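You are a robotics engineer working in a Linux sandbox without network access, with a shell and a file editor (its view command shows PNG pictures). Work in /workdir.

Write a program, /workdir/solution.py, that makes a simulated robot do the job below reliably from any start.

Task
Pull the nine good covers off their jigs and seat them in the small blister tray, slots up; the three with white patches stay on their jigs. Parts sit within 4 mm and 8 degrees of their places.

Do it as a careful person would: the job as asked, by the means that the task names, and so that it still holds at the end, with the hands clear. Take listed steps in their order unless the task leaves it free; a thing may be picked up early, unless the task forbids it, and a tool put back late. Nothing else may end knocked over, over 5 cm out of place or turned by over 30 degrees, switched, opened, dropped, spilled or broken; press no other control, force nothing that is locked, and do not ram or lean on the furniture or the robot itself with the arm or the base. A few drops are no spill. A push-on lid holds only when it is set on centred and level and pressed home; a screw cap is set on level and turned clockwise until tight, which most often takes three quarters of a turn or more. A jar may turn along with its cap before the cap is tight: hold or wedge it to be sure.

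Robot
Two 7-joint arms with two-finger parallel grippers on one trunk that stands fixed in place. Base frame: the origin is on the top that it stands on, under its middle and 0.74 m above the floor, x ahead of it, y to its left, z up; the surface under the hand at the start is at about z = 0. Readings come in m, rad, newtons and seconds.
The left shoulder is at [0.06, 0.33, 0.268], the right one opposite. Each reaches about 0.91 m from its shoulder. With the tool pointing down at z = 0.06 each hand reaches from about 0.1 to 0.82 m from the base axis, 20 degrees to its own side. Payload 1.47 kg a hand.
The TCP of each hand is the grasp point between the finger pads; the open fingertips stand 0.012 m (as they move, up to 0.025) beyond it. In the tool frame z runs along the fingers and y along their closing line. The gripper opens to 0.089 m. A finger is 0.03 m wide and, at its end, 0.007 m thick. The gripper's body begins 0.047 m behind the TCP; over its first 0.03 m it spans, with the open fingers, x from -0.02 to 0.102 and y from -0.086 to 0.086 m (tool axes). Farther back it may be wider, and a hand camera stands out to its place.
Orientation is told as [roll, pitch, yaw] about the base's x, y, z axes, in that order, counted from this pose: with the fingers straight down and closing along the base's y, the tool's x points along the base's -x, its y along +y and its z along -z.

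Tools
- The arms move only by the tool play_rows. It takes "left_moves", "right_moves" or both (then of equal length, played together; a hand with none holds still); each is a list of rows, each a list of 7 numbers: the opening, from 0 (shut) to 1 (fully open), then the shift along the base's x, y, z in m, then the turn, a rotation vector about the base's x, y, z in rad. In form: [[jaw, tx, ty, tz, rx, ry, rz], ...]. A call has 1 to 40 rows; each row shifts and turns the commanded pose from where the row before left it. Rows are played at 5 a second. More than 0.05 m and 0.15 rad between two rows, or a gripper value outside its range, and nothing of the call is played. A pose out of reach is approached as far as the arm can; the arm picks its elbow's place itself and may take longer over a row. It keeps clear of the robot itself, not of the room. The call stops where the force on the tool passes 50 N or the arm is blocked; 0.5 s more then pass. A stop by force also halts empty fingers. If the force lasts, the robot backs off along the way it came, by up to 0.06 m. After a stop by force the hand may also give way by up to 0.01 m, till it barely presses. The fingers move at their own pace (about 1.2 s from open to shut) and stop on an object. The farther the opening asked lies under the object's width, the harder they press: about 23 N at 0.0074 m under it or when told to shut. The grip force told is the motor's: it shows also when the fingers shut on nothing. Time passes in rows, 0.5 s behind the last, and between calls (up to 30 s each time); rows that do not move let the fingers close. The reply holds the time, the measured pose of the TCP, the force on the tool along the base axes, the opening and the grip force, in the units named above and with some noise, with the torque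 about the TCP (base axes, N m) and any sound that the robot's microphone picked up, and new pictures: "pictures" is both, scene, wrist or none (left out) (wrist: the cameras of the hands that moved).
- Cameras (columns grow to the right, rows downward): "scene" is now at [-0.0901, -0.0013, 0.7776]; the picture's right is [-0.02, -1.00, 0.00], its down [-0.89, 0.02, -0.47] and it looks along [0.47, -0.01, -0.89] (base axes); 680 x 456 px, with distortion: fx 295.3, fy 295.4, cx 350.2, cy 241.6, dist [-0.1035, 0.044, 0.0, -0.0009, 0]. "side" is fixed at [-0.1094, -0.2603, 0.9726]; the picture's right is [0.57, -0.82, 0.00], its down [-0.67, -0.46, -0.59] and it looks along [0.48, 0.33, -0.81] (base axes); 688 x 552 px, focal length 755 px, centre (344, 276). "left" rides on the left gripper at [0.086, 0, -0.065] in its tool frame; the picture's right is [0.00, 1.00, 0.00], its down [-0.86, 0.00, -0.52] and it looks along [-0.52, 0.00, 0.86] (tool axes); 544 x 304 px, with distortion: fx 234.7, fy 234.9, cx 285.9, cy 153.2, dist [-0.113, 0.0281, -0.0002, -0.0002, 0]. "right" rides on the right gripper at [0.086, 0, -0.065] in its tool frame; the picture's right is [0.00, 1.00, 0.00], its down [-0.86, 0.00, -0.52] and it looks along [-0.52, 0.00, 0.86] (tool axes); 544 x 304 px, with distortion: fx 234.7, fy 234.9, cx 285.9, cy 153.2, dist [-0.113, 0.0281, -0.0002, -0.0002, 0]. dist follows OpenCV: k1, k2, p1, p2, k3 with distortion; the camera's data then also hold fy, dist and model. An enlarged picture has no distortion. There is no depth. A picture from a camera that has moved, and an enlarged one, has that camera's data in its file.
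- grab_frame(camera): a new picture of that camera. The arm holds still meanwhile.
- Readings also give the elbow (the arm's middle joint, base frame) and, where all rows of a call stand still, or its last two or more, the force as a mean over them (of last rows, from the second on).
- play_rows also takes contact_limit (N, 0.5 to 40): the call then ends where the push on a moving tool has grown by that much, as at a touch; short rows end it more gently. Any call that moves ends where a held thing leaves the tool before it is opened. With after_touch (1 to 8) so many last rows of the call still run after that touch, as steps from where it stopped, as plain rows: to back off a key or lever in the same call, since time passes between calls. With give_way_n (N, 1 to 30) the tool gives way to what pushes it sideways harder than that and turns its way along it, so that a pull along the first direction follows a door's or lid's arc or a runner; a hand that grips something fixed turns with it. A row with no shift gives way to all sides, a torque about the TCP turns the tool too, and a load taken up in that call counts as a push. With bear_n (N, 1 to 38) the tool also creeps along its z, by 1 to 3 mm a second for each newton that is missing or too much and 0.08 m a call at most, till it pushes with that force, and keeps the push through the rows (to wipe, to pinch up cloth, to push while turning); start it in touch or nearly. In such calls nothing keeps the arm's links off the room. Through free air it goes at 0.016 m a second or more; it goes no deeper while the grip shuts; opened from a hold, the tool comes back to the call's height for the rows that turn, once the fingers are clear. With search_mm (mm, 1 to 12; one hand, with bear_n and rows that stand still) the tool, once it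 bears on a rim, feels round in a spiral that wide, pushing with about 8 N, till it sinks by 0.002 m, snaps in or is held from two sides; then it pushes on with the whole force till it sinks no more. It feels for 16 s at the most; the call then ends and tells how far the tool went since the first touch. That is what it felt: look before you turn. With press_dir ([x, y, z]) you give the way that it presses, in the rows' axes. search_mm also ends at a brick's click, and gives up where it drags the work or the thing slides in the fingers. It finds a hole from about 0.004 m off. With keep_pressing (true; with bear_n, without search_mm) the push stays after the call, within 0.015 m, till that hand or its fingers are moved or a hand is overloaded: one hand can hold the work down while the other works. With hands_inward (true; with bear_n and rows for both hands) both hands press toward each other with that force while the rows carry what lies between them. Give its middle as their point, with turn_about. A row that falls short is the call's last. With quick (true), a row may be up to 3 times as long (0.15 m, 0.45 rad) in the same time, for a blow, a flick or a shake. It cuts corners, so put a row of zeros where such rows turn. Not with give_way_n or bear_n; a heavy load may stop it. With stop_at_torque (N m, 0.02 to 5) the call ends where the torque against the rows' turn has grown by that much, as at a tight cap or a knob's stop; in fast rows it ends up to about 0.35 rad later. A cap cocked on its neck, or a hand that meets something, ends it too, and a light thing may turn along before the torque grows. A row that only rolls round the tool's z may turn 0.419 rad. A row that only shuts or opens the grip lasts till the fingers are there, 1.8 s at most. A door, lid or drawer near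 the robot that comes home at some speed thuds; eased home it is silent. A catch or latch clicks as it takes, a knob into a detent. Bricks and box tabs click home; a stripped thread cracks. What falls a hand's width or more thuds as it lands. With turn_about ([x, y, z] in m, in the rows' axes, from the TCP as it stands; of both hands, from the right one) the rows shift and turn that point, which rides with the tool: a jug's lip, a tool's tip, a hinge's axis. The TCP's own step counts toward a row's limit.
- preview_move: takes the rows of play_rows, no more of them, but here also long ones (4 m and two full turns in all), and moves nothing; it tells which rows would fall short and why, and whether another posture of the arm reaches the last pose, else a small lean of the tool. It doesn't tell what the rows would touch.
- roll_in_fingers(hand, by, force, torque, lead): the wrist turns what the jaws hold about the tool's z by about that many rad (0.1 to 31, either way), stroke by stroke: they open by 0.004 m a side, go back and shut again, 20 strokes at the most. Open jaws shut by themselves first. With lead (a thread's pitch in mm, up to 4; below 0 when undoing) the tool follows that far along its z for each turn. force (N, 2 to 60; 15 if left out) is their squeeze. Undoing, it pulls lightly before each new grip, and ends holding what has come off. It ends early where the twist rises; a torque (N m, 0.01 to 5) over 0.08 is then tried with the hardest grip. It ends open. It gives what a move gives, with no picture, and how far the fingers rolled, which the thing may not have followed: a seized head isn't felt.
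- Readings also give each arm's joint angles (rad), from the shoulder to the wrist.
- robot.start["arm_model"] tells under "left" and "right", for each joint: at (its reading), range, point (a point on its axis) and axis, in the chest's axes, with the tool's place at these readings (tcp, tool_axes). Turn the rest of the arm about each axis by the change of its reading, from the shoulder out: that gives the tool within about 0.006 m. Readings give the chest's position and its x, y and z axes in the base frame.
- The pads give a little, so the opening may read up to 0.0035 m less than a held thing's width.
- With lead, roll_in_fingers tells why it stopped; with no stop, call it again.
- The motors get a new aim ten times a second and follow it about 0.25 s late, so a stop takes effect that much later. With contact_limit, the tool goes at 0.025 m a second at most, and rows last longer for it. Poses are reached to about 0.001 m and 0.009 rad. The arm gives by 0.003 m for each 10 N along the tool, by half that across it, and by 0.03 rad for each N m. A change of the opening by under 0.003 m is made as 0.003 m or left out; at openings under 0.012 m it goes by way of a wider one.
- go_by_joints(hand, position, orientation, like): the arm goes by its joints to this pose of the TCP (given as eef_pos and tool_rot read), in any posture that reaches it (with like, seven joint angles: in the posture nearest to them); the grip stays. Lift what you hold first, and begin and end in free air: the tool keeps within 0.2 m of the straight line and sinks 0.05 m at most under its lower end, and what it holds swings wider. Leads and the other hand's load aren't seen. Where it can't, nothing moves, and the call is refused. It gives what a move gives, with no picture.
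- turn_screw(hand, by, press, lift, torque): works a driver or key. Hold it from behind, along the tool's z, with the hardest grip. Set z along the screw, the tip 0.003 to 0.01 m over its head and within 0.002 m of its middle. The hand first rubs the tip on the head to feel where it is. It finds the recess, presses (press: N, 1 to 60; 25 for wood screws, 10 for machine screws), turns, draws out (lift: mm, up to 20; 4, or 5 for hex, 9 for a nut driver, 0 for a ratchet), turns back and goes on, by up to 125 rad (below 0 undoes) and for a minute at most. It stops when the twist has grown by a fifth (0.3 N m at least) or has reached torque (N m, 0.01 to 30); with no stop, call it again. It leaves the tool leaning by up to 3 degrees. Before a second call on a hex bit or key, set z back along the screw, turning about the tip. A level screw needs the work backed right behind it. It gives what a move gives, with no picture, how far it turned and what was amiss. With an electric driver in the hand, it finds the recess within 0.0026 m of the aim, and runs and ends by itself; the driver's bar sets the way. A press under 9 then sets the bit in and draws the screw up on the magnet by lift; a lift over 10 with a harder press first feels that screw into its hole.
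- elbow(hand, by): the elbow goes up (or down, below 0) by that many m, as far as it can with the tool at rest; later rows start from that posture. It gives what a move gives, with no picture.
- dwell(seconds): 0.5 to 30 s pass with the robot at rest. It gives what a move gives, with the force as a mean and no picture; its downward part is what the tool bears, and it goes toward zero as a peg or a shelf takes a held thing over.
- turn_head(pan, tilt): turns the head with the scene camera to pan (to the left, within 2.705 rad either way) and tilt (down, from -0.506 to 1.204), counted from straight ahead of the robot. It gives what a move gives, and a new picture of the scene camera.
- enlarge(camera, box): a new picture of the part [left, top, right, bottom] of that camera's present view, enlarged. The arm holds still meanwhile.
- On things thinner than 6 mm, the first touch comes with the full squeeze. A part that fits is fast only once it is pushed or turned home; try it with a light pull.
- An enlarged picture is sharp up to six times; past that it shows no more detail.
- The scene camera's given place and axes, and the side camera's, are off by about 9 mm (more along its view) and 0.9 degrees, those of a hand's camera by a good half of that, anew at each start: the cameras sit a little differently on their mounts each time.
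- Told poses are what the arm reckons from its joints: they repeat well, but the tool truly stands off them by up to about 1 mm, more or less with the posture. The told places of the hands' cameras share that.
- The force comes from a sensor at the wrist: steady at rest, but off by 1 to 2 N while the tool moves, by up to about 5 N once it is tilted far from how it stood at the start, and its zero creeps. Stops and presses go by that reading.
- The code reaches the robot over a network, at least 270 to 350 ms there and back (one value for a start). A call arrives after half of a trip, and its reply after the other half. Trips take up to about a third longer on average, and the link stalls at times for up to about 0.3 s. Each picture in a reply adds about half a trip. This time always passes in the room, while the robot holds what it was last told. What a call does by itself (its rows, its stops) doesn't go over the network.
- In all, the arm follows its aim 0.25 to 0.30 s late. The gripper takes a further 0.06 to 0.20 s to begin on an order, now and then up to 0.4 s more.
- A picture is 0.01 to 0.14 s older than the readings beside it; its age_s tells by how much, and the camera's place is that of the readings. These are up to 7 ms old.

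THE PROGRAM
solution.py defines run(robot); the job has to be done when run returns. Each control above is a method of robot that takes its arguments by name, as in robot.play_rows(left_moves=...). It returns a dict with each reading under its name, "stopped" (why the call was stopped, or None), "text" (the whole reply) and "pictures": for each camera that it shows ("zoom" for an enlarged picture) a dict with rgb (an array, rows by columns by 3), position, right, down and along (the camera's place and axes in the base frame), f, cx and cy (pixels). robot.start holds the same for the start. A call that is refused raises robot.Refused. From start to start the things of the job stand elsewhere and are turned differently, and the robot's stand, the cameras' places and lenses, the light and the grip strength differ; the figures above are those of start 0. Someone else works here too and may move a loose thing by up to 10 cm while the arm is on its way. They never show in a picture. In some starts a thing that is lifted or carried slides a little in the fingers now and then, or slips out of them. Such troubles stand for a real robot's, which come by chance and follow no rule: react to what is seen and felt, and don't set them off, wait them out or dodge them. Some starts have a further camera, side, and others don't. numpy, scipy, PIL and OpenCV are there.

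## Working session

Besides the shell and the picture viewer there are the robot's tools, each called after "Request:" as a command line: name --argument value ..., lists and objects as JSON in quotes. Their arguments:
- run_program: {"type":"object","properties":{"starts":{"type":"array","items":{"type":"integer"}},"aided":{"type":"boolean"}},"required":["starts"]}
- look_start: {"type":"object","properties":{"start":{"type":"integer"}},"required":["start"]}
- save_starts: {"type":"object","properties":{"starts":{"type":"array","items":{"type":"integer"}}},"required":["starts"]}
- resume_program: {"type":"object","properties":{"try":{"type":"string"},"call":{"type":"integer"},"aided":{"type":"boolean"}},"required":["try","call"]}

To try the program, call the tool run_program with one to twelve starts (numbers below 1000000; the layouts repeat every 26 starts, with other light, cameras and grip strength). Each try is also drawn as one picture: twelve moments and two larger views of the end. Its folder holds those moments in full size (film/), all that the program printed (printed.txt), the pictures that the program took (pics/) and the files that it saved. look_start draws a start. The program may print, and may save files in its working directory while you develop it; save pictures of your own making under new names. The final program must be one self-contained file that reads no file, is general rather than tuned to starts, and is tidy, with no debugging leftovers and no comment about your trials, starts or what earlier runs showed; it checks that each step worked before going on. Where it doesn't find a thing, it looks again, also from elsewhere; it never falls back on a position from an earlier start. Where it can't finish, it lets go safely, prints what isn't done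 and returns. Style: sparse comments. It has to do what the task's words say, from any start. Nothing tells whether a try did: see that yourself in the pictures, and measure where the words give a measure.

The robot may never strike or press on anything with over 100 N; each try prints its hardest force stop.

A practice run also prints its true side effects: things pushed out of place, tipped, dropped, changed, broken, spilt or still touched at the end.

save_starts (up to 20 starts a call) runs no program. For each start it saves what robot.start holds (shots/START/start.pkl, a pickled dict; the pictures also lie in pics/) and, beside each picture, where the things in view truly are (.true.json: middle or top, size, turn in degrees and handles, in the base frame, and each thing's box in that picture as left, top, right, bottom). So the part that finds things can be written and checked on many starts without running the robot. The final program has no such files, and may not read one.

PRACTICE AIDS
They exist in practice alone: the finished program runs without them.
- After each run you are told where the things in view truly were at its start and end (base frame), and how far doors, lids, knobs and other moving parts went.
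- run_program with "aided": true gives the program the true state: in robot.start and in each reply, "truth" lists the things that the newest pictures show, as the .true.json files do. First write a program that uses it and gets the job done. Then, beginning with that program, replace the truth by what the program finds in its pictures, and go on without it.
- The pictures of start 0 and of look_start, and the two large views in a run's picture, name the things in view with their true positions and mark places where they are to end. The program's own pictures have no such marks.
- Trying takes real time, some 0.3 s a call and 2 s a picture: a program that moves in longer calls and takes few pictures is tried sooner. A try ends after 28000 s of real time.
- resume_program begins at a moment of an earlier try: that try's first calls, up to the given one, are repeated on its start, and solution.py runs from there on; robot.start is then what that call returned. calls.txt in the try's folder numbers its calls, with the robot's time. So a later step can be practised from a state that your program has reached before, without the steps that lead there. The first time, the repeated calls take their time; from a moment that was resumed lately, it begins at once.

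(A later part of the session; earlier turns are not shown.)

```bash
cd /workdir && cat build.sh && wc -l src/* && cat src/d_job.py
```

```text
#!/bin/bash
# usage: build.sh [dev [extra.py]]
cd /workdir
cat src/a_*.py $(ls src/b_*.py 2>/dev/null) src/c_*.py src/d_*.py > solution.py
if [ "$1" = dev ]; then [ -n "$2" ] && cat $2 >> solution.py; cat src/y_trace.py src/z_dev.py >> solution.py; fi
python3 -m py_compile solution.py
  322 src/a_vision.py
  119 src/b_cover.py
  169 src/c_arm.py
  773 src/d_job.py
    4 src/y_trace.py
   65 src/z_dev.py
 1452 total


# ---------------------------------------------------------------- room to work in

TRAVEL, PARKED = 0.205, 0.36
NEAREST, FARTHEST = 0.222, 0.675
ABOVE_BACK = 0.005
PICK_OPENING, POCKET_OPENING = 0.045, 0.033
HAND_PLAN = np.array([[0.0, 0.036, 0.054], [0.0, 0.015, 0.068], [-0.025, 0.085, 0.018]])
COVER_OUTLINE = outline((-LENGTH / 2, -WIDTH / 2), (LENGTH / 2, WIDTH / 2))
TRAY_OUTLINE = outline(-TRAY_HALF, TRAY_HALF, 0.02)
CELL = 0.01
TABLE = plane_grid(np.arange(-0.6, 1.0, CELL), np.arange(-0.8, 0.8, CELL))
PITCHES = np.linspace(-0.7, 1.1, 13)


def pocket_pose(tray, k):
    return np.r_[placed(POCKETS[k], tray), tray[2]]


def back_near(view, pose, z, radius):
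    backs = [back for back in find_backs(view, z) if apart(back["pose"], pose) < radius]
    return min(backs, key=lambda back: apart(back["pose"], pose), default=None)


def shows_cover(view, pose, z):
    orange, white = back_colours(view, pose, z)
    return orange > 0.5 and orange + white > 0.85


def is_seated(view, tray, k):
    back = back_near(view, pocket_pose(tray, k), SEAT_TOP, 0.004)
    return back is not None and abs(back["gap"] - SLOT_GAP) < 0.001 and abs(half_turn(back["pose"][2] - tray[2])) < 0.12


class Room:
    """The fixed things: mat, jigs and their plate, the arms' feet and the mast."""

    def __init__(self, view, shoulders):
        self.bare = np.zeros(TABLE.shape[:2], bool)
        self.note_mat(view)
        self.mat = cv2.convexHull(np.r_[TABLE[self.bare], shoulders].astype(np.float32))
        self.shoulders = np.array(shoulders)
        self.jigs = np.zeros((0, 3))

    def note_mat(self, view):
        mat = view.sample(mat_and_tray(view)[0].astype(np.float32), at_height(TABLE, 0.0), 0.0) > 0.5
        self.bare |= binary_opening(mat, np.ones((4, 4)))

    def set_jigs(self, poses):
        self.jigs = np.array(poses)
        self.heads = np.concatenate([placed(COVER_OUTLINE, pose) for pose in poses])
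        centre, size, angle = cv2.minAreaRect(np.float32(self.jigs[:, :2]))
        self.plate = np.r_[centre, np.radians(angle + 90 * (size[1] > size[0])) % np.pi]
        self.plate_half = np.sort(size)[::-1] / 2 + (0.04, 0.028)

    def inside_mat(self, xy):
        return cv2.pointPolygonTest(self.mat, (float(xy[0]), float(xy[1])), True)

    def off_plate(self, points):
        return (np.abs(turned(points - self.plate[:2], -self.plate[2])) - self.plate_half).max(-1)

    def off_robot(self, points):
        feet = np.linalg.norm(np.asarray(points)[..., None, :] - self.shoulders, axis=-1).min(-1)
        return np.minimum(feet - 0.07, np.linalg.norm(points, axis=-1) - 0.06)

    def off_jigs(self, xy, yaw):
        """The gap between the jigs and a hand that goes straight down here."""
        heads = turned(self.heads - xy, -yaw)[:, None]
        return np.maximum(np.abs(heads[..., 0] - HAND_PLAN[:, 0]) - HAND_PLAN[:, 1],
                          np.abs(heads[..., 1]) - HAND_PLAN[:, 2]).min()

    def suits(self, arm, pose, top=SEAT_TOP, margin=0.0):
        """Whether the arm has room for a cover that stands at this pose."""
        own, other = apart(pose, arm.shoulder), apart(pose, arm.shoulder * (1, -1))
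        on_jig = top > 0.1
        reach = min(own - (0.11 if on_jig else NEAREST), FARTHEST - own, other - 0.17, np.hypot(*pose[:2]) - 0.115,
                    *(apart(pose, spot) - 0.02 for spot in arm.unreached))
        return reach > margin and (on_jig or any(self.off_jigs(pose[:2], yaw) > 0.006 + margin for yaw in arm.yaws(pose)))

    def tray_gap(self, tray):
        points = placed(TRAY_OUTLINE, tray)
        return min(self.off_plate(points).min(), self.off_robot(points).min(), 0.008)

    def can_slide(self, arm, tray, goal, handle):
        least = min(self.tray_gap(tray), self.tray_gap(goal)) - 0.002
        return all(self.tray_gap(pose) > least and self.suits(arm, pocket_pose(pose, handle))
                   for pose in np.linspace(goal, tray, 4, endpoint=False))


def fingertip(opening):
    """How far the fingertips stand beyond the grasp point."""
    return 0.0255 - 0.0128 * (opening / Arm.FULL_OPENING) ** 2.8


def hand_body(width, opening):
    """Points on a hand that opens so far to grip something of that width."""
    boxes = [(-0.030, 0.022, 0, 0.053, 0.047, 0.077), (-0.038, 0.038, 0, 0.055, 0.080, 0.170),
             (0.030, 0.056, 0, 0.018, 0.081, 0.112), (-0.080, -0.060, 0, 0.020, 0.052, 0.070),
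             (-0.106, -0.035, 0, 0.020, 0.069, 0.115), (-0.045, 0.045, 0, 0.045, 0.170, 0.200),
             (-0.090, 0.090, 0, 0.090, 0.210, 0.280), (-0.016, 0.016, 0.030, 0.055 + 0.37 * opening, 0.030, 0.075),
             (-0.015, 0.015, opening / 2, opening / 2 + 0.016, 0.010, 0.030)]
    boxes += [(-0.015, 0.015, gap / 2, gap / 2 + 0.007, -fingertip(gap), 0.010) for gap in (width, opening)]
    points = np.concatenate([box_grid(box[::2], box[1::2], (5, 4, 4)) for box in boxes])
    return np.r_[points, points * (1, -1, 1)]


def tilt_at(back, pitch):
    """How far a held cover leans, its back pointing this way in the hand's frame, at that pitch of the hand."""
    return np.arccos(np.clip(back[2] * np.cos(pitch) - back[0] * np.sin(pitch), -1, 1))


class Space:
    """The room in three dimensions: boxes round the known things, on the part of the table seen to be clear."""

    def __init__(self, room, top, tray, covers):
        self.solid = [(jig, 0.038, 0.015, top - HEIGHT - 0.004, top + 0.002) for jig in room.jigs]
        self.solid += [(jig, 0.011, 0.011, 0.0, top - HEIGHT) for jig in room.jigs]
        self.solid += [(cover, 0.038, 0.014, 0.0, SEAT_TOP + 0.001) for cover in covers]
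        self.flat = [(room.plate, *room.plate_half, 0.0, 0.018), (tray, *(TRAY_HALF + TRAY_DRAFT), 0.0, TRAY_RIM)]
        taken = (self.gaps(at_height(TABLE, 0.01)) < 0.009) | (room.off_robot(TABLE) < 0.02)
        self.clear = binary_closing(room.bare | taken, np.ones((9, 9)))
        self.leeway = distance_transform_edt(room.bare & ~taken) * CELL

    def corners(self):
        boxes = [(pose, box_grid((-x, -y, low), (x, y, high))) for pose, x, y, low, high in self.solid]
        return [np.c_[placed(box[:, :2], pose), box[:, 2]] for pose, box in boxes]

    def gaps(self, points):
        gaps = z = points[..., 2]
        for pose, x, y, low, high in self.solid + self.flat:
            beside = np.abs(turned(points[..., :2] - pose[:2], -pose[2])) - (x, y)
            gaps = np.minimum(gaps, np.maximum.reduce([beside[..., 0], beside[..., 1], low - z, z - high]))
        return gaps

    def is_clear(self, points):
        cells = np.moveaxis((points[..., :2] - TABLE[0, 0]) / CELL, -1, 0)
        return map_coordinates(self.clear, cells, order=0)

    def admits(self, hand, body):
        """Whether the hand can come straight down, and then along its fingers, to this pose."""
        out = backed_off(hand)
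        for pose in [*np.linspace(hand, out, 3, endpoint=False), *np.linspace(out, raised(out, TRAVEL), 6)]:
            points = carried(body, pose)
            if self.gaps(points).min() < 0.002 or not self.is_clear(points[points[:, 2] < 0.3]).all():
                return False
        return True

    def grips(self, arm, cover):
        """Hand poses and widths to grip a cover that lies anyhow; first those that can stand it up best."""
        axes, shell, options = turn_of(cover).as_matrix().T, turn_of(cover).apply(SHELL), []
        along, up = plane_grid(np.arange(-0.025, 0.026, 0.005), np.arange(0.003, 0.03, 0.002)).reshape(-1, 2).T
        for closing in axes[np.abs(axes[:, 2]) < 0.75]:
            for yaw, pitch in itertools.product(arm.yaws((*cover[:2], np.arctan2(closing[0], -closing[1]))), PITCHES):
                turn, shifts = Rot.from_euler("yz", (pitch, yaw)), np.c_[np.outer(along, heading(yaw)), up]
                (x, y, z), at = turn.inv().apply(shell).T, turn.inv().apply(shifts)
                width = np.ptp(y)
                body = hand_body(width, min(width + 0.015, Arm.FULL_OPENING))
                on_pad = (np.abs(x - at[:, :1]) < 0.014) & (z - at[:, 2:] > 0.002 - fingertip(width))
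                bite = np.minimum(on_pad[:, y < y.min() + 0.003].sum(1), on_pad[:, y > y.max() - 0.003].sum(1))
                bite = (bite - 20 * np.abs(along)) * (cover[2] + up + turn.apply(body)[:, 2].min() > 0.002)
                for k in np.argsort(-bite)[:np.sum(bite > 3)]:
                    hand = np.r_[cover[:3] + shifts[k], yaw, pitch]
                    if self.admits(hand, body):
                        tilt = max(tilt_at(turn.inv().apply(axes[2]), PITCHES[1:-1]).min(), 0.1)
                        options.append((tilt + 3 / bite[k] + 0.1 * abs(pitch), hand, width))
                        break
        return [option[1:] for option in sorted(options, key=lambda option: option[0])]

    def spots(self, arm):
        """Places on the bare mat to put a cover down, the roomiest and handiest first."""
        spots, leeway = TABLE[::4, ::4].reshape(-1, 2), self.leeway[::4, ::4].ravel()
        awkward = np.maximum(np.abs(np.linalg.norm(spots - arm.shoulder, axis=1) - 0.42) - 0.1, 0)
        cost = awkward + 0.1 * np.linalg.norm(spots - arm.pose[:2], axis=1) - np.minimum(leeway, 0.12)
        return [spots[k] for k in np.argsort(cost) if leeway[k] > 0.05]


# ---------------------------------------------------------------- the job

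class Job:
    def __init__(self, robot):
        self.robot = robot
        self.arm, self.other = (Arm(robot, name) for name in SIDE)
        self.scene_mount = np.zeros(6)
        self.room = Room(View(robot.start["pictures"]["scene"]), [self.arm.shoulder, self.other.shoulder])
        self.tray, self.top = None, JIG_TOP
        self.waiting, self.loose, self.stuck, self.filled = [], [], [], set()
        self.held, self.slid = np.zeros(6), np.zeros(3)
        self.misses = self.fumbles = self.rounds = 0

    # -------- looking around

    def scene(self):
        return View(self.robot.grab_frame(camera="scene")["pictures"]["scene"], self.scene_mount)

    def scene_backs(self, view):
        """Enlarges the orange parts of the scene picture; gives the enlargements that show covers."""
        mask = cv2.morphologyEx(is_orange(view.smooth(0.8)).astype(np.uint8), cv2.MORPH_OPEN, np.ones((4, 4), np.uint8))
        blobs = cv2.connectedComponentsWithStats(mask)[3][1:]
        blobs = blobs[np.linalg.norm(view.on_plane(blobs, JIG_TOP), axis=1) < 0.65]
        size, limit = np.array([170, 114]), np.array(view.rgb.shape[1::-1])
        zooms = []
        while len(blobs) and len(zooms) < 5:
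            corners = np.array(list(itertools.product(blobs[:, 0] - 22, blobs[:, 1] - 22)))
            inside = (np.abs(blobs - corners[:, None] - size / 2) <= size / 2 - 21).all(-1)
            taken = inside[inside.sum(1).argmax()]
            middle = (blobs[taken].min(0) + blobs[taken].max(0)) / 2
            corner = np.clip(middle - size / 2, 0, limit - size).astype(int)
            reply = self.robot.enlarge(camera="scene", box=[int(x) for x in (*corner, *(corner + size))])
            zooms.append(View(reply["pictures"]["zoom"]))
            zooms[-1].backs = find_backs(zooms[-1], JIG_TOP, 0.003)
            blobs = blobs[~taken]
        return [zoom for zoom in zooms if zoom.backs]

    def survey(self):
        """Finds the jigs roughly with the head's camera, and then exactly with the better placed hand's."""
        view = View(self.robot.start["pictures"]["scene"])
        for pan in (0.0, 0.6, -0.6, 0.0, None):
            zooms = self.scene_backs(view)
            rough = group_sightings(zooms, JIG_TOP, [])[0]
            if len(rough) >= 4:
                break
            if pan is None:
                raise Unfinished("the covers were not found")
            if pan == 0:
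                self.park(self.arm)
                self.park(self.other)
            view = View(self.robot.turn_head(pan=pan, tilt=1.05)["pictures"]["scene"])
        self.room.set_jigs(rough)
        self.accept_tray(*search_tray(view))

        def strain(arm):
            own = np.linalg.norm(self.room.jigs[:, :2] - arm.shoulder, axis=1)
            other = np.linalg.norm(self.room.jigs[:, :2] - arm.shoulder * (1, -1), axis=1)
            return own.max() + np.sum(other < 0.2)

        self.other, self.arm = sorted((self.arm, self.other), key=strain)
        self.change_arm()
        self.calibrate_scene(zooms)

    def calibrate_scene(self, zooms):
        seen = np.array([back["pose"][:2] for zoom in zooms for back in zoom.backs])
        jigs = cKDTree(self.room.jigs[:, :2])
        shifts = [jig - seen[0] for jig in jigs.data if apart(jig, seen[0]) < 0.055] + [np.zeros(2)]
        shift = min(shifts, key=lambda s: np.median(jigs.query(seen + s)[0]))
        _, sightings = group_sightings(zooms, self.top, self.room.jigs - np.r_[shift, 0])
        sightings = [s for s in sightings if s[1] < len(self.room.jigs)]
        if len(sightings) >= 4:
            self.scene_mount = adjust(zooms, self.room.jigs, sightings, self.top)[0]
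            if self.tray is not None:
                self.tray[:2] += shift

    def calibrate(self):
        """Looks at the jigs from several sides, to place both the hand's camera and the covers."""
        arm, room, first = self.arm, self.room, self.other.mount is None
        reach = room.plate_half[0] - 0.04
        stops = [(-0.5, -1.3, 0.4), (0.5, -1.3, 0.4), (0.5, 0.0, 0.45), (-0.5, 0.0, 0.0), (0.0, 1.3, 0.0)]
        spare = [(along, turn, pitch) for turn, pitch in ((-1.0, 0.2), (0.0, 0.3), (0.8, 0.2))
                 for along in (0.9, 0.0, -0.9, 1.3, -1.3)]
        views, yaws, found = [], [], []
        for index, (along, turn, pitch) in enumerate(stops + spare):
            target = np.r_[placed((along * reach, 0), room.plate), JIG_TOP]
            yaw = arm.easy_yaw + arm.side * turn
            yaw += arm.side * max(0, -2.7 - arm.twist(target, yaw))
            if self.travel(looking_at(target, yaw, pitch, 0.24), look=True):
                views.append(arm.view())
                views[-1].backs = find_backs(views[-1], JIG_TOP)
                yaws += [yaw] * (len(views[-1].backs) > first)
                room.note_mat(views[-1])
            if index < len(stops) - 1 or len(yaws) < 4 or np.ptp(yaws) < 1.2:
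                continue
            poses, sightings = group_sightings(views, JIG_TOP, [] if first else room.jigs)
            if not first:
                poses, sightings = room.jigs, [s for s in sightings if s[1] < len(room.jigs)]
            mount, top, poses, errors = adjust(views, poses, sightings, None if first else self.top)
< truncated lines 290-482 >
...red = [k for k in poses if self.other.mount is not None and self.room.suits(self.other, poses[k])]
        if self.filled or len({*usable, *shared}) == len(poses):
            usable.sort(key=lambda k: (k in shared, k))
        skip = self.misses // 4 % max(len(usable), 1)
        for k in usable[skip:] + usable[:skip]:
            for yaw in arm.yaws(poses[k]):
                seat = self.holding_at(poses[k], SEAT_TOP, yaw)
                if self.room.off_jigs(seat[:2], seat[3]) > 0.005 and self.travel(
                        raised(seat, seat[2] + HEIGHT + 0.018), seat, look=True):
                    return k, seat
            arm.unreached.append(poses[k])
        return None, None

    def confirm_tray(self):
        """Checks, and refines, the tray's pose from close above it; None if too little of its rim shows."""
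        tray, found = fit_tray(self.arm.view(), self.tray, 0.004)
        if found[1] < 0.035:
            return None
        below = turned(self.arm.pose[:2] - self.tray[:2], -self.tray[2])
        shift = turned(placed(below, tray) - self.arm.pose[:2], -tray[2]) * (found[0] > 0.1, 1)
        turn = (tray[2] - self.tray[2]) * (found[1] > 0.08)
        if np.abs(shift).max() > 0.003 + 0.001 * self.misses or abs(turn) > 0.025 + 0.005 * self.misses:
            return False
        yaw = self.tray[2] + turn / 2
        self.tray = np.r_[self.arm.pose[:2] + turned(shift - below, yaw), yaw]
        return True

    def sits_in_pocket(self, k):
        """Whether both ends of the held cover are down inside pocket k."""
        self.measure_held()
        feet = posed(np.array([(-0.031, 0, -HEIGHT), (0.031, 0, -HEIGHT)]), self.held)
        feet = self.arm.rot.apply(feet) + self.arm.pose[:3]
        return (TRAY_FLOOR - 0.003 < feet[:, 2].mean() and feet[:, 2].max() < TRAY_RIM - 0.005
                and apart(feet.mean(0), pocket_pose(self.tray, k)) < 0.004)

    def seat_cover(self):
        arm = self.arm
        self.ease_posture()
        k, seat = self.choose_pocket()
        if k is None:
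            return self.put_down()
        hover = arm.pose[2]
        self.measure_held()
        confirmed = self.confirm_tray()
        if not confirmed and (confirmed is False or not self.misses):
            self.misses += 1
            return self.locate_tray()
        seat = self.holding_at(pocket_pose(self.tray, k), SEAT_TOP, seat[3])
        seat[:2] += (0, 0, 0.0015, -0.0015)[self.misses % 4] * heading(seat[3])
        entry = raised(seat, seat[2] + TRAY_RIM - TRAY_FLOOR + 0.006)
        arm.move(raised(seat, seat[2] + HEIGHT + 0.006))
        if arm.touch_down(entry, 0.005, 4):
            arm.settle(entry)
            arm.touch_down(raised(seat, seat[2] - 0.004), 0.0015, 3, enough=0.008)
        if not self.sits_in_pocket(k):
            self.misses += 1
            arm.move(raised(arm.pose, hover), step=0.012)
            return self.locate_tray()
        self.let_go(k)

    def let_go(self, k):
        """Leaves the cover in pocket k, and checks from above that it is seated."""
        arm = self.arm
        arm.open(POCKET_OPENING)
        self.filled.add(k)
        self.misses = 0
        arm.move(raised(arm.pose, arm.pose[2] + 0.02), step=0.007)
        arm.move(raised(arm.pose, arm.pose[2] + 0.03), look=True)
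        if not (self.confirm_tray() and is_seated(arm.view(), self.tray, k)):
            self.inspect()

    def check_pocket(self, k):
        """Looks closely whether a cover is seated in pocket k."""
        pocket = pocket_pose(self.tray, k)
        for height, yaw in itertools.product((0.09, TRAVEL), self.arm.yaws(pocket)):
            clear = height == TRAVEL or self.room.suits(self.arm, pocket) and self.room.off_jigs(pocket[:2], yaw) > 0.005
            if clear and self.travel(hand_pose(pocket, height, yaw), look=True) and is_seated(self.arm.view(), self.tray, k):
                return True
        return False

    def inspect(self):
        """Looks over the tray; a cover that is not seated where it was left counts as loose."""
        view = self.locate_tray()
        for k in sorted(self.filled):
            if not is_seated(view, self.tray, k) and not self.check_pocket(k):
                self.filled.remove(k)
                self.loose.append(pocket_pose(self.tray, k)[:2])

    # -------- sliding the tray

    def handles(self, pockets):
        """Those of the pockets that the arm has room for, the middle ones first."""
        usable = [k for k in pockets if self.room.suits(self.arm, pocket_pose(self.tray, k))]
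        return sorted(usable, key=lambda k: np.linalg.norm(POCKETS[k]))

    def better_places(self):
        """Tray poses that let all the rest be done, the nearest first."""
        steps, least = np.arange(-0.14, 0.141, 0.01), self.room.tray_gap(self.tray) - 0.002
        moves = np.array(list(itertools.product(steps, steps, np.radians([0, -12, 12, -24, 24]))))
        goals = self.tray + moves[np.argsort(np.hypot(moves[:, 0], moves[:, 1]) + 0.25 * np.abs(moves[:, 2]))]
        return (goal for goal in goals if self.room.tray_gap(goal) > least and None not in self.share(goal, 0.008))

    def find_slide(self, goals, pockets):
        """The first of the goals that the tray can be drawn to, and the pocket to draw it by."""
        handles = self.handles(pockets)
        slides = ((goal, k) for goal in (goals if handles else ()) for k in handles)
        return next((slide for slide in slides if self.room.can_slide(self.arm, self.tray, *slide)), None)

    def slide_tray(self, goals):
        """Draws the tray by a seated cover to one of the goals; False if there is no way to try that."""
        arm, start, slide = self.arm, self.tray, self.find_slide(goals, self.filled)
        if slide is None:
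            return False
        goal, k = slide
        if self.pick(pocket_pose(start, k), SEAT_TOP, POCKET_OPENING, 0.009):
            offset = arm.pose - hand_pose(pocket_pose(start, k), -0.001, start[2])
            path = [hand_pose(pocket_pose(tray, k), 0, tray[2]) + offset for tray in np.linspace(start, goal, 4)]
            if not arm.reaches(*path) or arm.move(*path, step=0.005, touch=8):
                arm.unreached.append(path[-1])
            self.tray = start + (goal - start) * apart(arm.pose, path[0]) / max(apart(path[-1], path[0]), 1e-3)
            arm.open(POCKET_OPENING)
            arm.move(raised(arm.pose, arm.pose[2] + 0.02), step=0.007)
            self.slid += self.tray - start
        self.inspect()
        return True

    def put_tray_back(self):
        """Slides the tray toward its place if it was drawn far from there; True if it tried."""
        if np.hypot(*self.slid[:2]) < 0.03 and abs(self.slid[2]) < 0.25:
            return False
        for arm in (self.arm, self.other):
            if arm is not self.arm and arm.mount is not None:
                self.change_arm()
                self.locate_tray()
            if self.slide_tray([self.tray - share * self.slid for share in (1.0, 0.9, 0.8, 0.65, 0.5)]):
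                return True
        return False

    # -------- loose covers

    def space(self):
        standing = [cover["pose"] for cover in self.waiting if cover["top"] < 0.1]
        return Space(self.room, self.top, self.tray, standing + [pocket_pose(self.tray, k) for k in self.filled])

    def look_around(self, xy):
        """Pictures of this place from all the sides that the hand can get to."""
        arm, known, sights = self.arm, self.space().corners(), []
        arm.set_opening(arm.FULL_OPENING)
        for yaw in sorted(arm.yaws((*xy, self.room.plate[2]), np.pi / 3)):
            poses = [hand_pose(xy - back * heading(yaw), TRAVEL, yaw) for back in (0.12, 0.05)]
            if any(self.room.inside_mat(pose) > 0.11 and self.travel(pose, look=True) for pose in poses):
                sights.append(Sight(arm.view(), known))
                self.room.note_mat(sights[-1].view)
        return sights

    def orange_spot(self, sights, passed):
        """The place with most orange that no known thing accounts for; None if there is hardly any."""
        grid = at_height(plane_grid(np.arange(-0.3, 0.8, 0.003), np.arange(-0.7, 0.7, 0.003)), 0.02)
        orange = sum((sight.view.sample(np.maximum(sight.orange, 0), grid, 0.0) for sight in sights), 0 * grid[..., 0])
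        area = uniform_filter(orange, 17) * 0.05 ** 2 * self.space().is_clear(grid)
        for xy in passed:
            area[np.linalg.norm(grid[..., :2] - xy, axis=-1) < 0.045] = 0
        return grid[np.unravel_index(area.argmax(), area.shape)] if area.max() > 2e-4 else None

    def find_loose(self, hint):
        """Searches there and then round the jigs and the tray; gives the pose of a cover's centre, or None."""
        passed = list(self.stuck)
        around = placed(self.room.plate_half * [(1, 1), (-1, 1), (-1, -1), (1, -1)], self.room.plate)
        for xy in [hint, *sorted([self.tray[:2], self.room.plate[:2], *around], key=lambda xy: apart(xy, hint))]:
            sights = self.look_around(xy)
            for _ in range(2):
                near = self.orange_spot(sights, passed)
                if near is None:
                    break
                cover = fit_loose(sights + (self.look_around(near[:2]) if apart(near, xy) > 0.05 else []), near)
                if cover is not None:
                    return cover
                passed.append(near[:2])
        return None

    def reach_in(self, hand):
        """Goes gently down, and then along the fingers, to this pose; None if the arm cannot reach it."""
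        arm, out = self.arm, backed_off(hand)
        if not self.travel(raised(out, TRAVEL), out, hand):
            return None
        return arm.touch_down(out, 0.005, 5) and arm.touch_down(hand, 0.004, 3, enough=0.004)

    def back_out(self, hand):
        if self.arm.pose[2] < backed_off(hand)[2]:
            self.arm.move(backed_off(hand), step=0.008)
        self.arm.move(raised(self.arm.pose, TRAVEL), step=0.02)

    def grip_loose(self, cover):
        """Picks up a cover that lies anyhow; None if the hand has no way to get at it."""
        arm = self.arm
        grips = self.space().grips(arm, cover)
        for hand, width in grips[self.misses:] + grips[:self.misses]:
            arm.set_opening(width + 0.015)
            there = self.reach_in(hand)
            if there is None:
                continue
            if there and not arm.close(width, 0.012):
                arm.open(width + 0.015)
            inverse = attitude(arm.pose).inv()
            back = posed((0, 0, HEIGHT / 2), cover) - arm.pose[:3]
            self.held = np.r_[inverse.apply(back), (inverse * turn_of(cover)).as_euler("xyz")]
            self.misses = 0 if arm.holding else self.misses + 1
            self.back_out(hand)
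            return arm.holding
        return None

    def put_down(self):
        """Sets the held cover on the bare mat, as nearly upright as the hand can turn it."""
        arm, space, back = self.arm, self.space(), turn_of(self.held).apply((0, 0, 1))
        opening = min(arm.opening + 0.015, arm.FULL_OPENING)
        body, cover = hand_body(arm.opening, opening), posed(ENDS, self.held)
        spots = [xy for xy in space.spots(arm) if self.room.suits(arm, (*xy, 0), margin=0.02)][:8]
        for pitch, xy in itertools.product(sorted(PITCHES, key=lambda pitch: tilt_at(back, pitch)), spots):
            for yaw in arm.yaws((*xy, arm.bearing(xy)), np.pi / 4):
                hand = hand_pose(xy, 0, yaw, pitch)
                hand[2] = max(-carried(cover, hand)[:, 2].min(), 0.003 - carried(body, hand)[:, 2].min())
                again = hand_pose(xy, 0.03, yaw, PITCHES[0 if pitch > 0 else -1] * (tilt_at(back, pitch) > 0.3))
                there = self.reach_in(hand) if space.admits(hand, body) and space.admits(again, body) else None
                if there or there is False and arm.pose[2] < hand[2] + 0.012:
                    arm.open(opening)
                    self.loose.append(xy)
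                    return self.back_out(hand)
                if there is False:
                    self.back_out(hand)
        raise Unfinished("there is no place to put the cover down")

    def fetch_loose(self):
        """One step toward having a loose cover stand on the mat, where it can be picked like the others."""
        self.ease_posture()
        self.inspect()
        self.fumbles += 1
        cover = self.find_loose(self.loose[-1])
        hint = self.loose.pop()
        if cover is None or self.fumbles > 9:
            self.stuck.append(hint if cover is None else cover[:2])
            self.fumbles = 0
            return
        (x, y, _), _, (_, _, upright) = turn_of(cover).as_matrix().T
        pose = np.r_[cover[:2], np.arctan2(y, x)]
        pockets = [k for k in self.empty_pockets() if apart(pose, pocket_pose(self.tray, k)) < 0.008]
        if upright > 0.85 and pockets and self.check_pocket(pockets[0]):
            self.filled.add(pockets[0])
        elif upright > 0.85 and self.room.suits(self.arm, pose) and self.stands_on_mat(pose):
            self.waiting.append(dict(pose=pose, top=HEIGHT, tries=0))
        else:
            self.loose.append(pose[:2])
            gripped = self.grip_loose(cover)
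            if gripped is not False:
                self.loose.pop()
                self.put_down() if gripped else self.stuck.append(pose[:2])

    def stands_on_mat(self, pose):
        return self.space().gaps(at_height(placed(1.3 * COVER_OUTLINE, pose), 0.01)).min() > 0.008

    # -------- all of it

    def step(self):
        """Does the next thing that is due; False when nothing is left."""
        if self.arm.holding:
            self.seat_cover()
        elif self.loose:
            self.fetch_loose()
        elif self.waiting:
            self.next_cover()
        elif self.stuck and self.rounds < 2:
            self.loose, self.stuck, self.rounds = self.stuck, [], self.rounds + 1
            if self.rounds == 2 and apart(self.loose[-1], self.other.shoulder) < FARTHEST:
                self.change_arm()
        elif not self.put_tray_back():
            self.inspect()
            return bool(self.loose)
        return True

    def work(self):
        self.survey()
        self.locate_tray()
        for _ in range(70):
            try:
                if not self.step():
                    return
            except Dropped as trouble:
                print(trouble)
                self.loose.append(self.arm.pose[:2])
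            except Trouble as trouble:
                print(trouble)

    def finish(self):
        if self.arm.holding:
            self.put_down()
        if len(self.room.jigs):
            self.travel(self.hub(0.3))


def run(robot):
    job = Job(robot)
    try:
        job.work()
    except (Trouble, Unfinished, robot.Refused) as trouble:
        print("Stopped:", trouble)
    job.finish()
    print(f"{len(job.filled)} of {GOOD} covers are seated")
```

```bash
cd /workdir && cat src/c_arm.py && cat src/b_cover.py
```

```text
# ---------------------------------------------------------------- arms

class Trouble(Exception):
    """A step did not work out."""


class Dropped(Trouble):
    """The held cover has left the fingers."""


class Unfinished(Exception):
    """The job cannot be carried on."""


def attitude(pose):
    return Rot.from_euler("xyz", [0, pose[4], pose[3]])


def hand_pose(xy, z, yaw, pitch=0.0):
    return np.array([xy[0], xy[1], z, yaw, pitch], float)


def raised(pose, z):
    return hand_pose(pose, z, pose[3], pose[4])


def carried(points, pose):
    return attitude(pose).apply(points) + pose[:3]


def backed_off(pose):
    return np.r_[carried((0, 0, 0.06), pose), pose[3:]]


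def looking_at(target, yaw, pitch, distance):
    """The hand pose that puts the target in the middle of its camera's picture."""
    along = np.array([np.sin(CAMERA_TILT), 0, -np.cos(CAMERA_TILT)])
    pose = np.r_[target, yaw, pitch]
    pose[:3] -= attitude(pose).apply(CAMERA_AT + distance * along)
    return pose


class Arm:
    FULL_OPENING = 0.089

    def __init__(self, robot, name):
        self.robot, self.name = robot, name
        self.shoulder = np.array(robot.start["arm_model"][name]["point"][0][:2])
        self.side, self.easy_yaw = SIDE[name], SIDE[name] * np.pi / 2
        self.jaw, self.holding, self.mount, self.unreached = 1.0, False, None, []
        self.note(robot.start)
        told = View(robot.start["pictures"][name])
        self.camera = self.rot.inv().apply(np.r_[[told.at - self.pose[:3]], told.axes.T])

    def bearing(self, xy):
        return np.arctan2(xy[1] - self.shoulder[1], xy[0] - self.shoulder[0])

    def twist(self, xy, yaw):
        """The angle that the last joint has with the hand here."""
        return self.side * (yaw - self.bearing(xy)) - np.pi

    def note(self, reply):
        """Takes over the readings; the yaw counts whole turns of the wrist too."""
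        position, (roll, pitch, yaw) = reply[self.name + "_eef_pos"], reply[self.name + "_tool_rot"]
        self.joints, self.opening = reply[self.name + "_joint angles"], reply[self.name + "_opening"]
        self.rot = Rot.from_euler("xyz", [roll, pitch, yaw])
        yaw += self.side * 2 * np.pi * np.round((self.joints[6] - self.twist(position, yaw)) / (2 * np.pi))
        self.pose = np.r_[position, yaw, pitch]
        self.picture = reply.get("pictures", {}).get(self.name)

    def yaws(self, pose, period=np.pi):
        """The yaws in which the hand lines up with this pose on the table, the easiest first."""
        options = pose[2] % period + period * np.arange(-8, 8)
        return sorted(options[np.abs(self.twist(pose, options)) < 2.8], key=lambda yaw: abs(yaw - self.easy_yaw))

    def straighten(self):
        """Brings the elbow back over the line from the shoulder to the hand."""
        like = [-self.side * self.bearing(self.pose), -0.3, 0, 2.1, 0, 1.35, self.twist(self.pose, self.pose[3])]
        with contextlib.suppress(self.robot.Refused):
            self.note(self.robot.go_by_joints(hand=self.name, position=self.pose[:3].tolist(), like=np.array(like).tolist(),
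                                              orientation=self.rot.as_euler("xyz").tolist()))

    def _rows(self, path, step, turn):
        rows, last, rot = [], self.pose, self.rot
        for goal in path:
            count = int(max(np.linalg.norm((goal - last)[:3]) / step, np.linalg.norm((goal - last)[3:]) / turn)) + 1
            for pose in np.linspace(last, goal, count + 1)[1:]:
                row = [self.jaw, *(pose - last)[:3], *(attitude(pose) * rot.inv()).as_rotvec()]
                rows.append(([float(value) for value in row], pose))
                last, rot = pose, attitude(pose)
        return rows

    def reaches(self, *path):
        rows = [row for row, _ in self._rows(path, 0.4, 0.8)]
        try:
            return "fall short" not in self.robot.preview_move(**{self.name + "_moves": rows})["text"]
        except self.robot.Refused:
            return False

    def _play(self, rows, **options):
        reply = self.robot.play_rows(**{self.name + "_moves": rows}, **options)
        self.note(reply)
        return reply

    def _rest(self, count=1):
        return [[self.jaw] + [0.0] * 6] * count

    def move(self, *path, step=0.035, look=False, touch=None):
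        """Follows the path. With `touch` (N) a contact may end it, and then the result is True."""
        rows, options = self._rows(path, step, 0.12), {"contact_limit": touch} if touch else {}
        while rows:
            batch, rows = rows[:38], rows[38:]
            final = look and not rows
            reply = self._play([row for row, _ in batch] + self._rest(int(final)),
                               pictures="wrist" if final else "none", **options)
            if self.holding and (reply["stopped"] or self.opening < 0.018):
                self.check_hold(bool(reply["stopped"]) and not touch)
            if reply["stopped"] and touch:
                return True
            if reply["stopped"]:
                raise Trouble(f"the {self.name} arm was stopped: {reply['stopped']}")
        if np.linalg.norm((self.pose - path[-1])[:3]) > 0.012 or abs(self.pose[3] - path[-1][3]) > 0.1:
            raise Trouble(f"the {self.name} hand fell short of its aim")
        return False

    def touch_down(self, goal, step, force, enough=0.002):
        """Goes gently to the goal, and once more if a touch ends that early; True if it got near enough."""
        for _ in range(2):
            if not self.move(goal, step=step, touch=force) or np.linalg.norm((self.pose - goal)[:3]) < enough:
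                return True
        return False

    def check_hold(self, wait):
        if wait:
            self._play(self._rest(3), pictures="none")
        if self.opening < 0.018:
            self.holding = False
            raise Dropped("a cover slipped from the fingers")

    def settle(self, goal):
        """Takes out what is left of the error after a move."""
        for _ in range(2):
            if apart(self.pose, goal) > 0.001 or abs(self.pose[3] - goal[3]) > 0.015:
                self.move((self.pose + 3 * goal) / 4)

    def set_opening(self, opening):
        self.jaw = float(np.clip(opening / self.FULL_OPENING, 0, 1))

    def open(self, opening):
        self.holding = False
        self.set_opening(opening)
        self._play(self._rest(2), pictures="none")

    def close(self, width, slack=0.005):
        """Shuts the fingers; True if they hold something of about that width."""
        self.jaw = 0.0
        self._play(self._rest(2), pictures="none")
        self.holding = abs(self.opening - width) < slack and self.opening > 0.018
        return self.holding

    def view(self, own=False):
        """What the hand's camera sees now, in the base frame or in the hand's own."""
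        if self.picture is None:
            self.picture = self.robot.grab_frame(camera=self.name)["pictures"][self.name]
        at, right, down, along = self.camera if own else self.rot.apply(self.camera)
        picture = dict(self.picture, position=at if own else at + self.pose[:3], right=right, down=down, along=along)
        return View(picture, np.zeros(6) if self.mount is None else self.mount)


# ---------------------------------------------------------------- covers, by their shape

def cover_ends(curl_in=0.0052, curl_along=0.0044, foot=0.0056):
    """Points on the outside of a cover's curled ends, about the middle of its back."""
    around, curl = np.meshgrid(np.linspace(0, np.pi / 2, 12), np.linspace(0, np.pi / 2, 7))
    x, inset = LENGTH / 2 - curl_along * (1 - np.sin(curl)), curl_in * (1 - np.cos(curl))
    cos, sin = np.abs(np.cos(around)), np.sin(around)
    back = [x, (WIDTH / 2 - inset) * cos ** 0.81, (ARCH - inset) * sin ** 0.81 - ARCH]
    feet = [np.minimum(x, LENGTH / 2 - foot * (1 - sin)), WIDTH / 2 - inset, foot * (1 - cos) - HEIGHT]
    quarter = np.concatenate([np.stack(part, -1).reshape(-1, 3) for part in (back, feet)])
    return np.concatenate([quarter * (i, j, 1) for i in (-1, 1) for j in (-1, 1)])


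def cover_shell(slices=12, wall=0.002):
    """Points all over a cover's orange outside, about its centre, and their normals scaled by area."""
    around = np.linspace(0, np.pi / 2, 5)
    half = np.r_[[(WIDTH / 2 - wall, -HEIGHT)], [(WIDTH / 2, z) for z in np.linspace(-HEIGHT, -ARCH, 4, endpoint=False)],
                 np.c_[WIDTH / 2 * np.cos(around) ** 0.81, ARCH * (np.sin(around) ** 0.81 - 1)]]
    profile = np.r_[half, half[-2::-1] * (-1, 1)] + (0, HEIGHT / 2)
    strips, step = list(zip((profile[1:] + profile[:-1]) / 2, np.diff(profile, axis=0))), (LENGTH - wall) / slices
    shell = [(step * (k - (slices - 1) / 2), *at, 0, dz * step, -dy * step) for k in range(slices) for at, (dy, dz) in strips]
    shell += [(end * LENGTH / 2, *(0.88 * at), end * 2 * wall * np.hypot(*run), 0, 0) for end in (-1, 1) for at, run in strips]
    return np.hsplit(np.array(shell), 2)


ENDS, (SHELL, SHELL_NORMALS) = cover_ends(), cover_shell()
SLOTS = slot_points(np.zeros(3), 0.0)
COMPASS = heading(np.radians(np.arange(0, 360, 7.5))).T


def turn_of(pose):
    """The rotation of a cover at the pose (x, y, z, roll, pitch, yaw)."""
    return Rot.from_euler("xyz", pose[..., 3:])


def posed(points, pose):
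    return turn_of(pose).apply(points) + pose[:3]


def orangeness(view):
    rgb = view.smooth(0.6)
    return np.clip((rgb[..., 0] / rgb[..., 1] - 1.2) / 0.7 + 0.5, 0, 1)


def held_slots(view, pose):
    """Pixels of the held cover's two slots, in a view in the hand's frame."""
    xs, ys = np.arange(-0.04, 0.04, 0.0002), np.arange(-0.0065, 0.0065, 0.0002)
    grid = at_height(plane_grid(xs, ys), pose[2])
    red, green = (view.sample(view.smooth(0.5)[..., k], grid, 1.0) for k in (0, 1))
    dark = uniform_filter(1 - red / grey_closing(red, (21, 1)), (5, 27))
    warm = minimum_filter(uniform_filter(red / green, (9, 45)), (41, 1)) > 1.08
    peaks = grid[(dark == maximum_filter(dark, (31, 131))) & (dark > 0.14) & warm & (np.abs(ys) < 0.004)]
    pairs = [(a, b) for a, b in itertools.combinations(peaks, 2) if 0.018 < b[0] - a[0] < 0.04]
    pair = min(pairs, key=lambda pair: abs(pair[0][0] + pair[1][0] - 2 * pose[0]), default=None)
    return pair and view.project(pair)


def fit_held(view, slots, pitch):
    """The pose between the fingers that has these slots and the clearest outline; None if none is clear."""
    orange, rays = orangeness(view), view.rays(slots)

    def by_slots(tilt, stretch):
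        depths = np.linalg.solve(rays[:, ::2].T * (-1, 1), (SLOT_GAP + stretch) * heading(-tilt))
        return np.r_[view.at + depths @ rays / 2, 0, tilt, 0]

    def cost(pose):
        pixels = view.project(posed(np.r_[SLOTS, ENDS], pose))
        rim = pixels[(pixels @ COMPASS.T).argmax(0)]
        inner, outer = (map_coordinates(orange, (rim + k * COMPASS).T[::-1], order=1) for k in (-1.2, 1.2))
        return np.sum(outer - inner) + 0.3 * np.sum((pixels[:2] - slots) ** 2) + 15 * abs(pose[4] - pitch)

    guesses = itertools.product(pitch + np.arange(-0.45, 0.45, 0.015), (-0.0007, 0, 0.0007))
    pose = min(itertools.starmap(by_slots, guesses), key=cost)
    steps = np.diag([0.001, 0.0005, 0.001, 0, 0.015, 0])[[0, 1, 2, 4]]
    fit = minimize(lambda x: cost(pose + x @ steps), np.zeros(4), method="Nelder-Mead",
                   options=dict(initial_simplex=np.eye(5, 4), maxfev=150))
    return pose + fit.x @ steps if fit.fun < -8 else None


class Sight:
    """A view as evidence of loose covers: 1 where it is orange, -1 where not, 0 where it cannot tell."""

    def __init__(self, view, known):
        self.view = view
        shown = (view.smooth(1.0).max(-1) > 45).astype(np.float32)
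        for pixels in map(view.project, known):
            if (pixels > -1e4).all():
                cv2.fillConvexPoly(shown, cv2.convexHull(pixels.astype(np.int32)), 0)
        self.orange = np.clip(5 * orangeness(view) - 3, -1, 1) * shown
        self.mat = np.any(mat_and_tray(view), 0) * shown

    def weigh(self, poses, near):
        """For each pose of a cover's centre near that point: the evidence for it, and the most there could be."""
        turns, toward = turn_of(poses).inv().as_matrix(), self.view.at - poses[:, :3]
        toward *= np.sum((self.view.at - near) ** 2) / np.linalg.norm(toward, axis=1, keepdims=True) ** 3
        facing = (SHELL_NORMALS @ turns @ toward[..., None])[..., 0] / (LENGTH * WIDTH)
        points = SHELL @ turns + poses[:, None, :3]
        orange, mat = (self.view.sample(image, points, 0.0) for image in (self.orange, self.mat))
        front, back = np.maximum(facing, 0), np.maximum(-facing, 0)
        return np.array([np.sum(front * orange - 0.5 * back * mat, 1), np.sum(front * np.abs(orange), 1)])


def fit_loose(sights, near):
    """The pose of the centre of a cover that lies anyhow near that point; None if the sights show none."""
    random, fits = np.random.default_rng(0), []
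    for roll, pitch in np.radians([(0, 0), (90, 0), (135, 0), (180, 0), (225, 0), (270, 0), (0, 90), (180, 90)]):
        poses = np.array([(*near, roll, pitch, yaw) for yaw in np.arange(0, np.pi, 0.2)])
        for scale in 0.8 ** np.arange(13):
            spread = scale * np.array([0.012, 0.012, 0.012, 0.2, 0.2, 0.25])
            poses = np.r_[poses, np.repeat(poses, 14, 0) + spread * random.standard_normal((14 * len(poses), 6))]
            poses[:, 2] = np.maximum(poses[:, 2], (turn_of(poses).as_matrix()[:, 2] @ -SHELL.T).max(1))
            evidence, most = sum(sight.weigh(poses, near) for sight in sights)
            order = np.argsort(-evidence)[:8]
            poses, best = poses[order], (evidence[order[0]], most[order[0]])
        fits.append((*best, poses[0]))
    evidence, most, pose = max(fits, key=lambda fit: fit[0])
    return pose if evidence > max(0.3, 0.5 * most) and pose[2] < 0.08 else None
```

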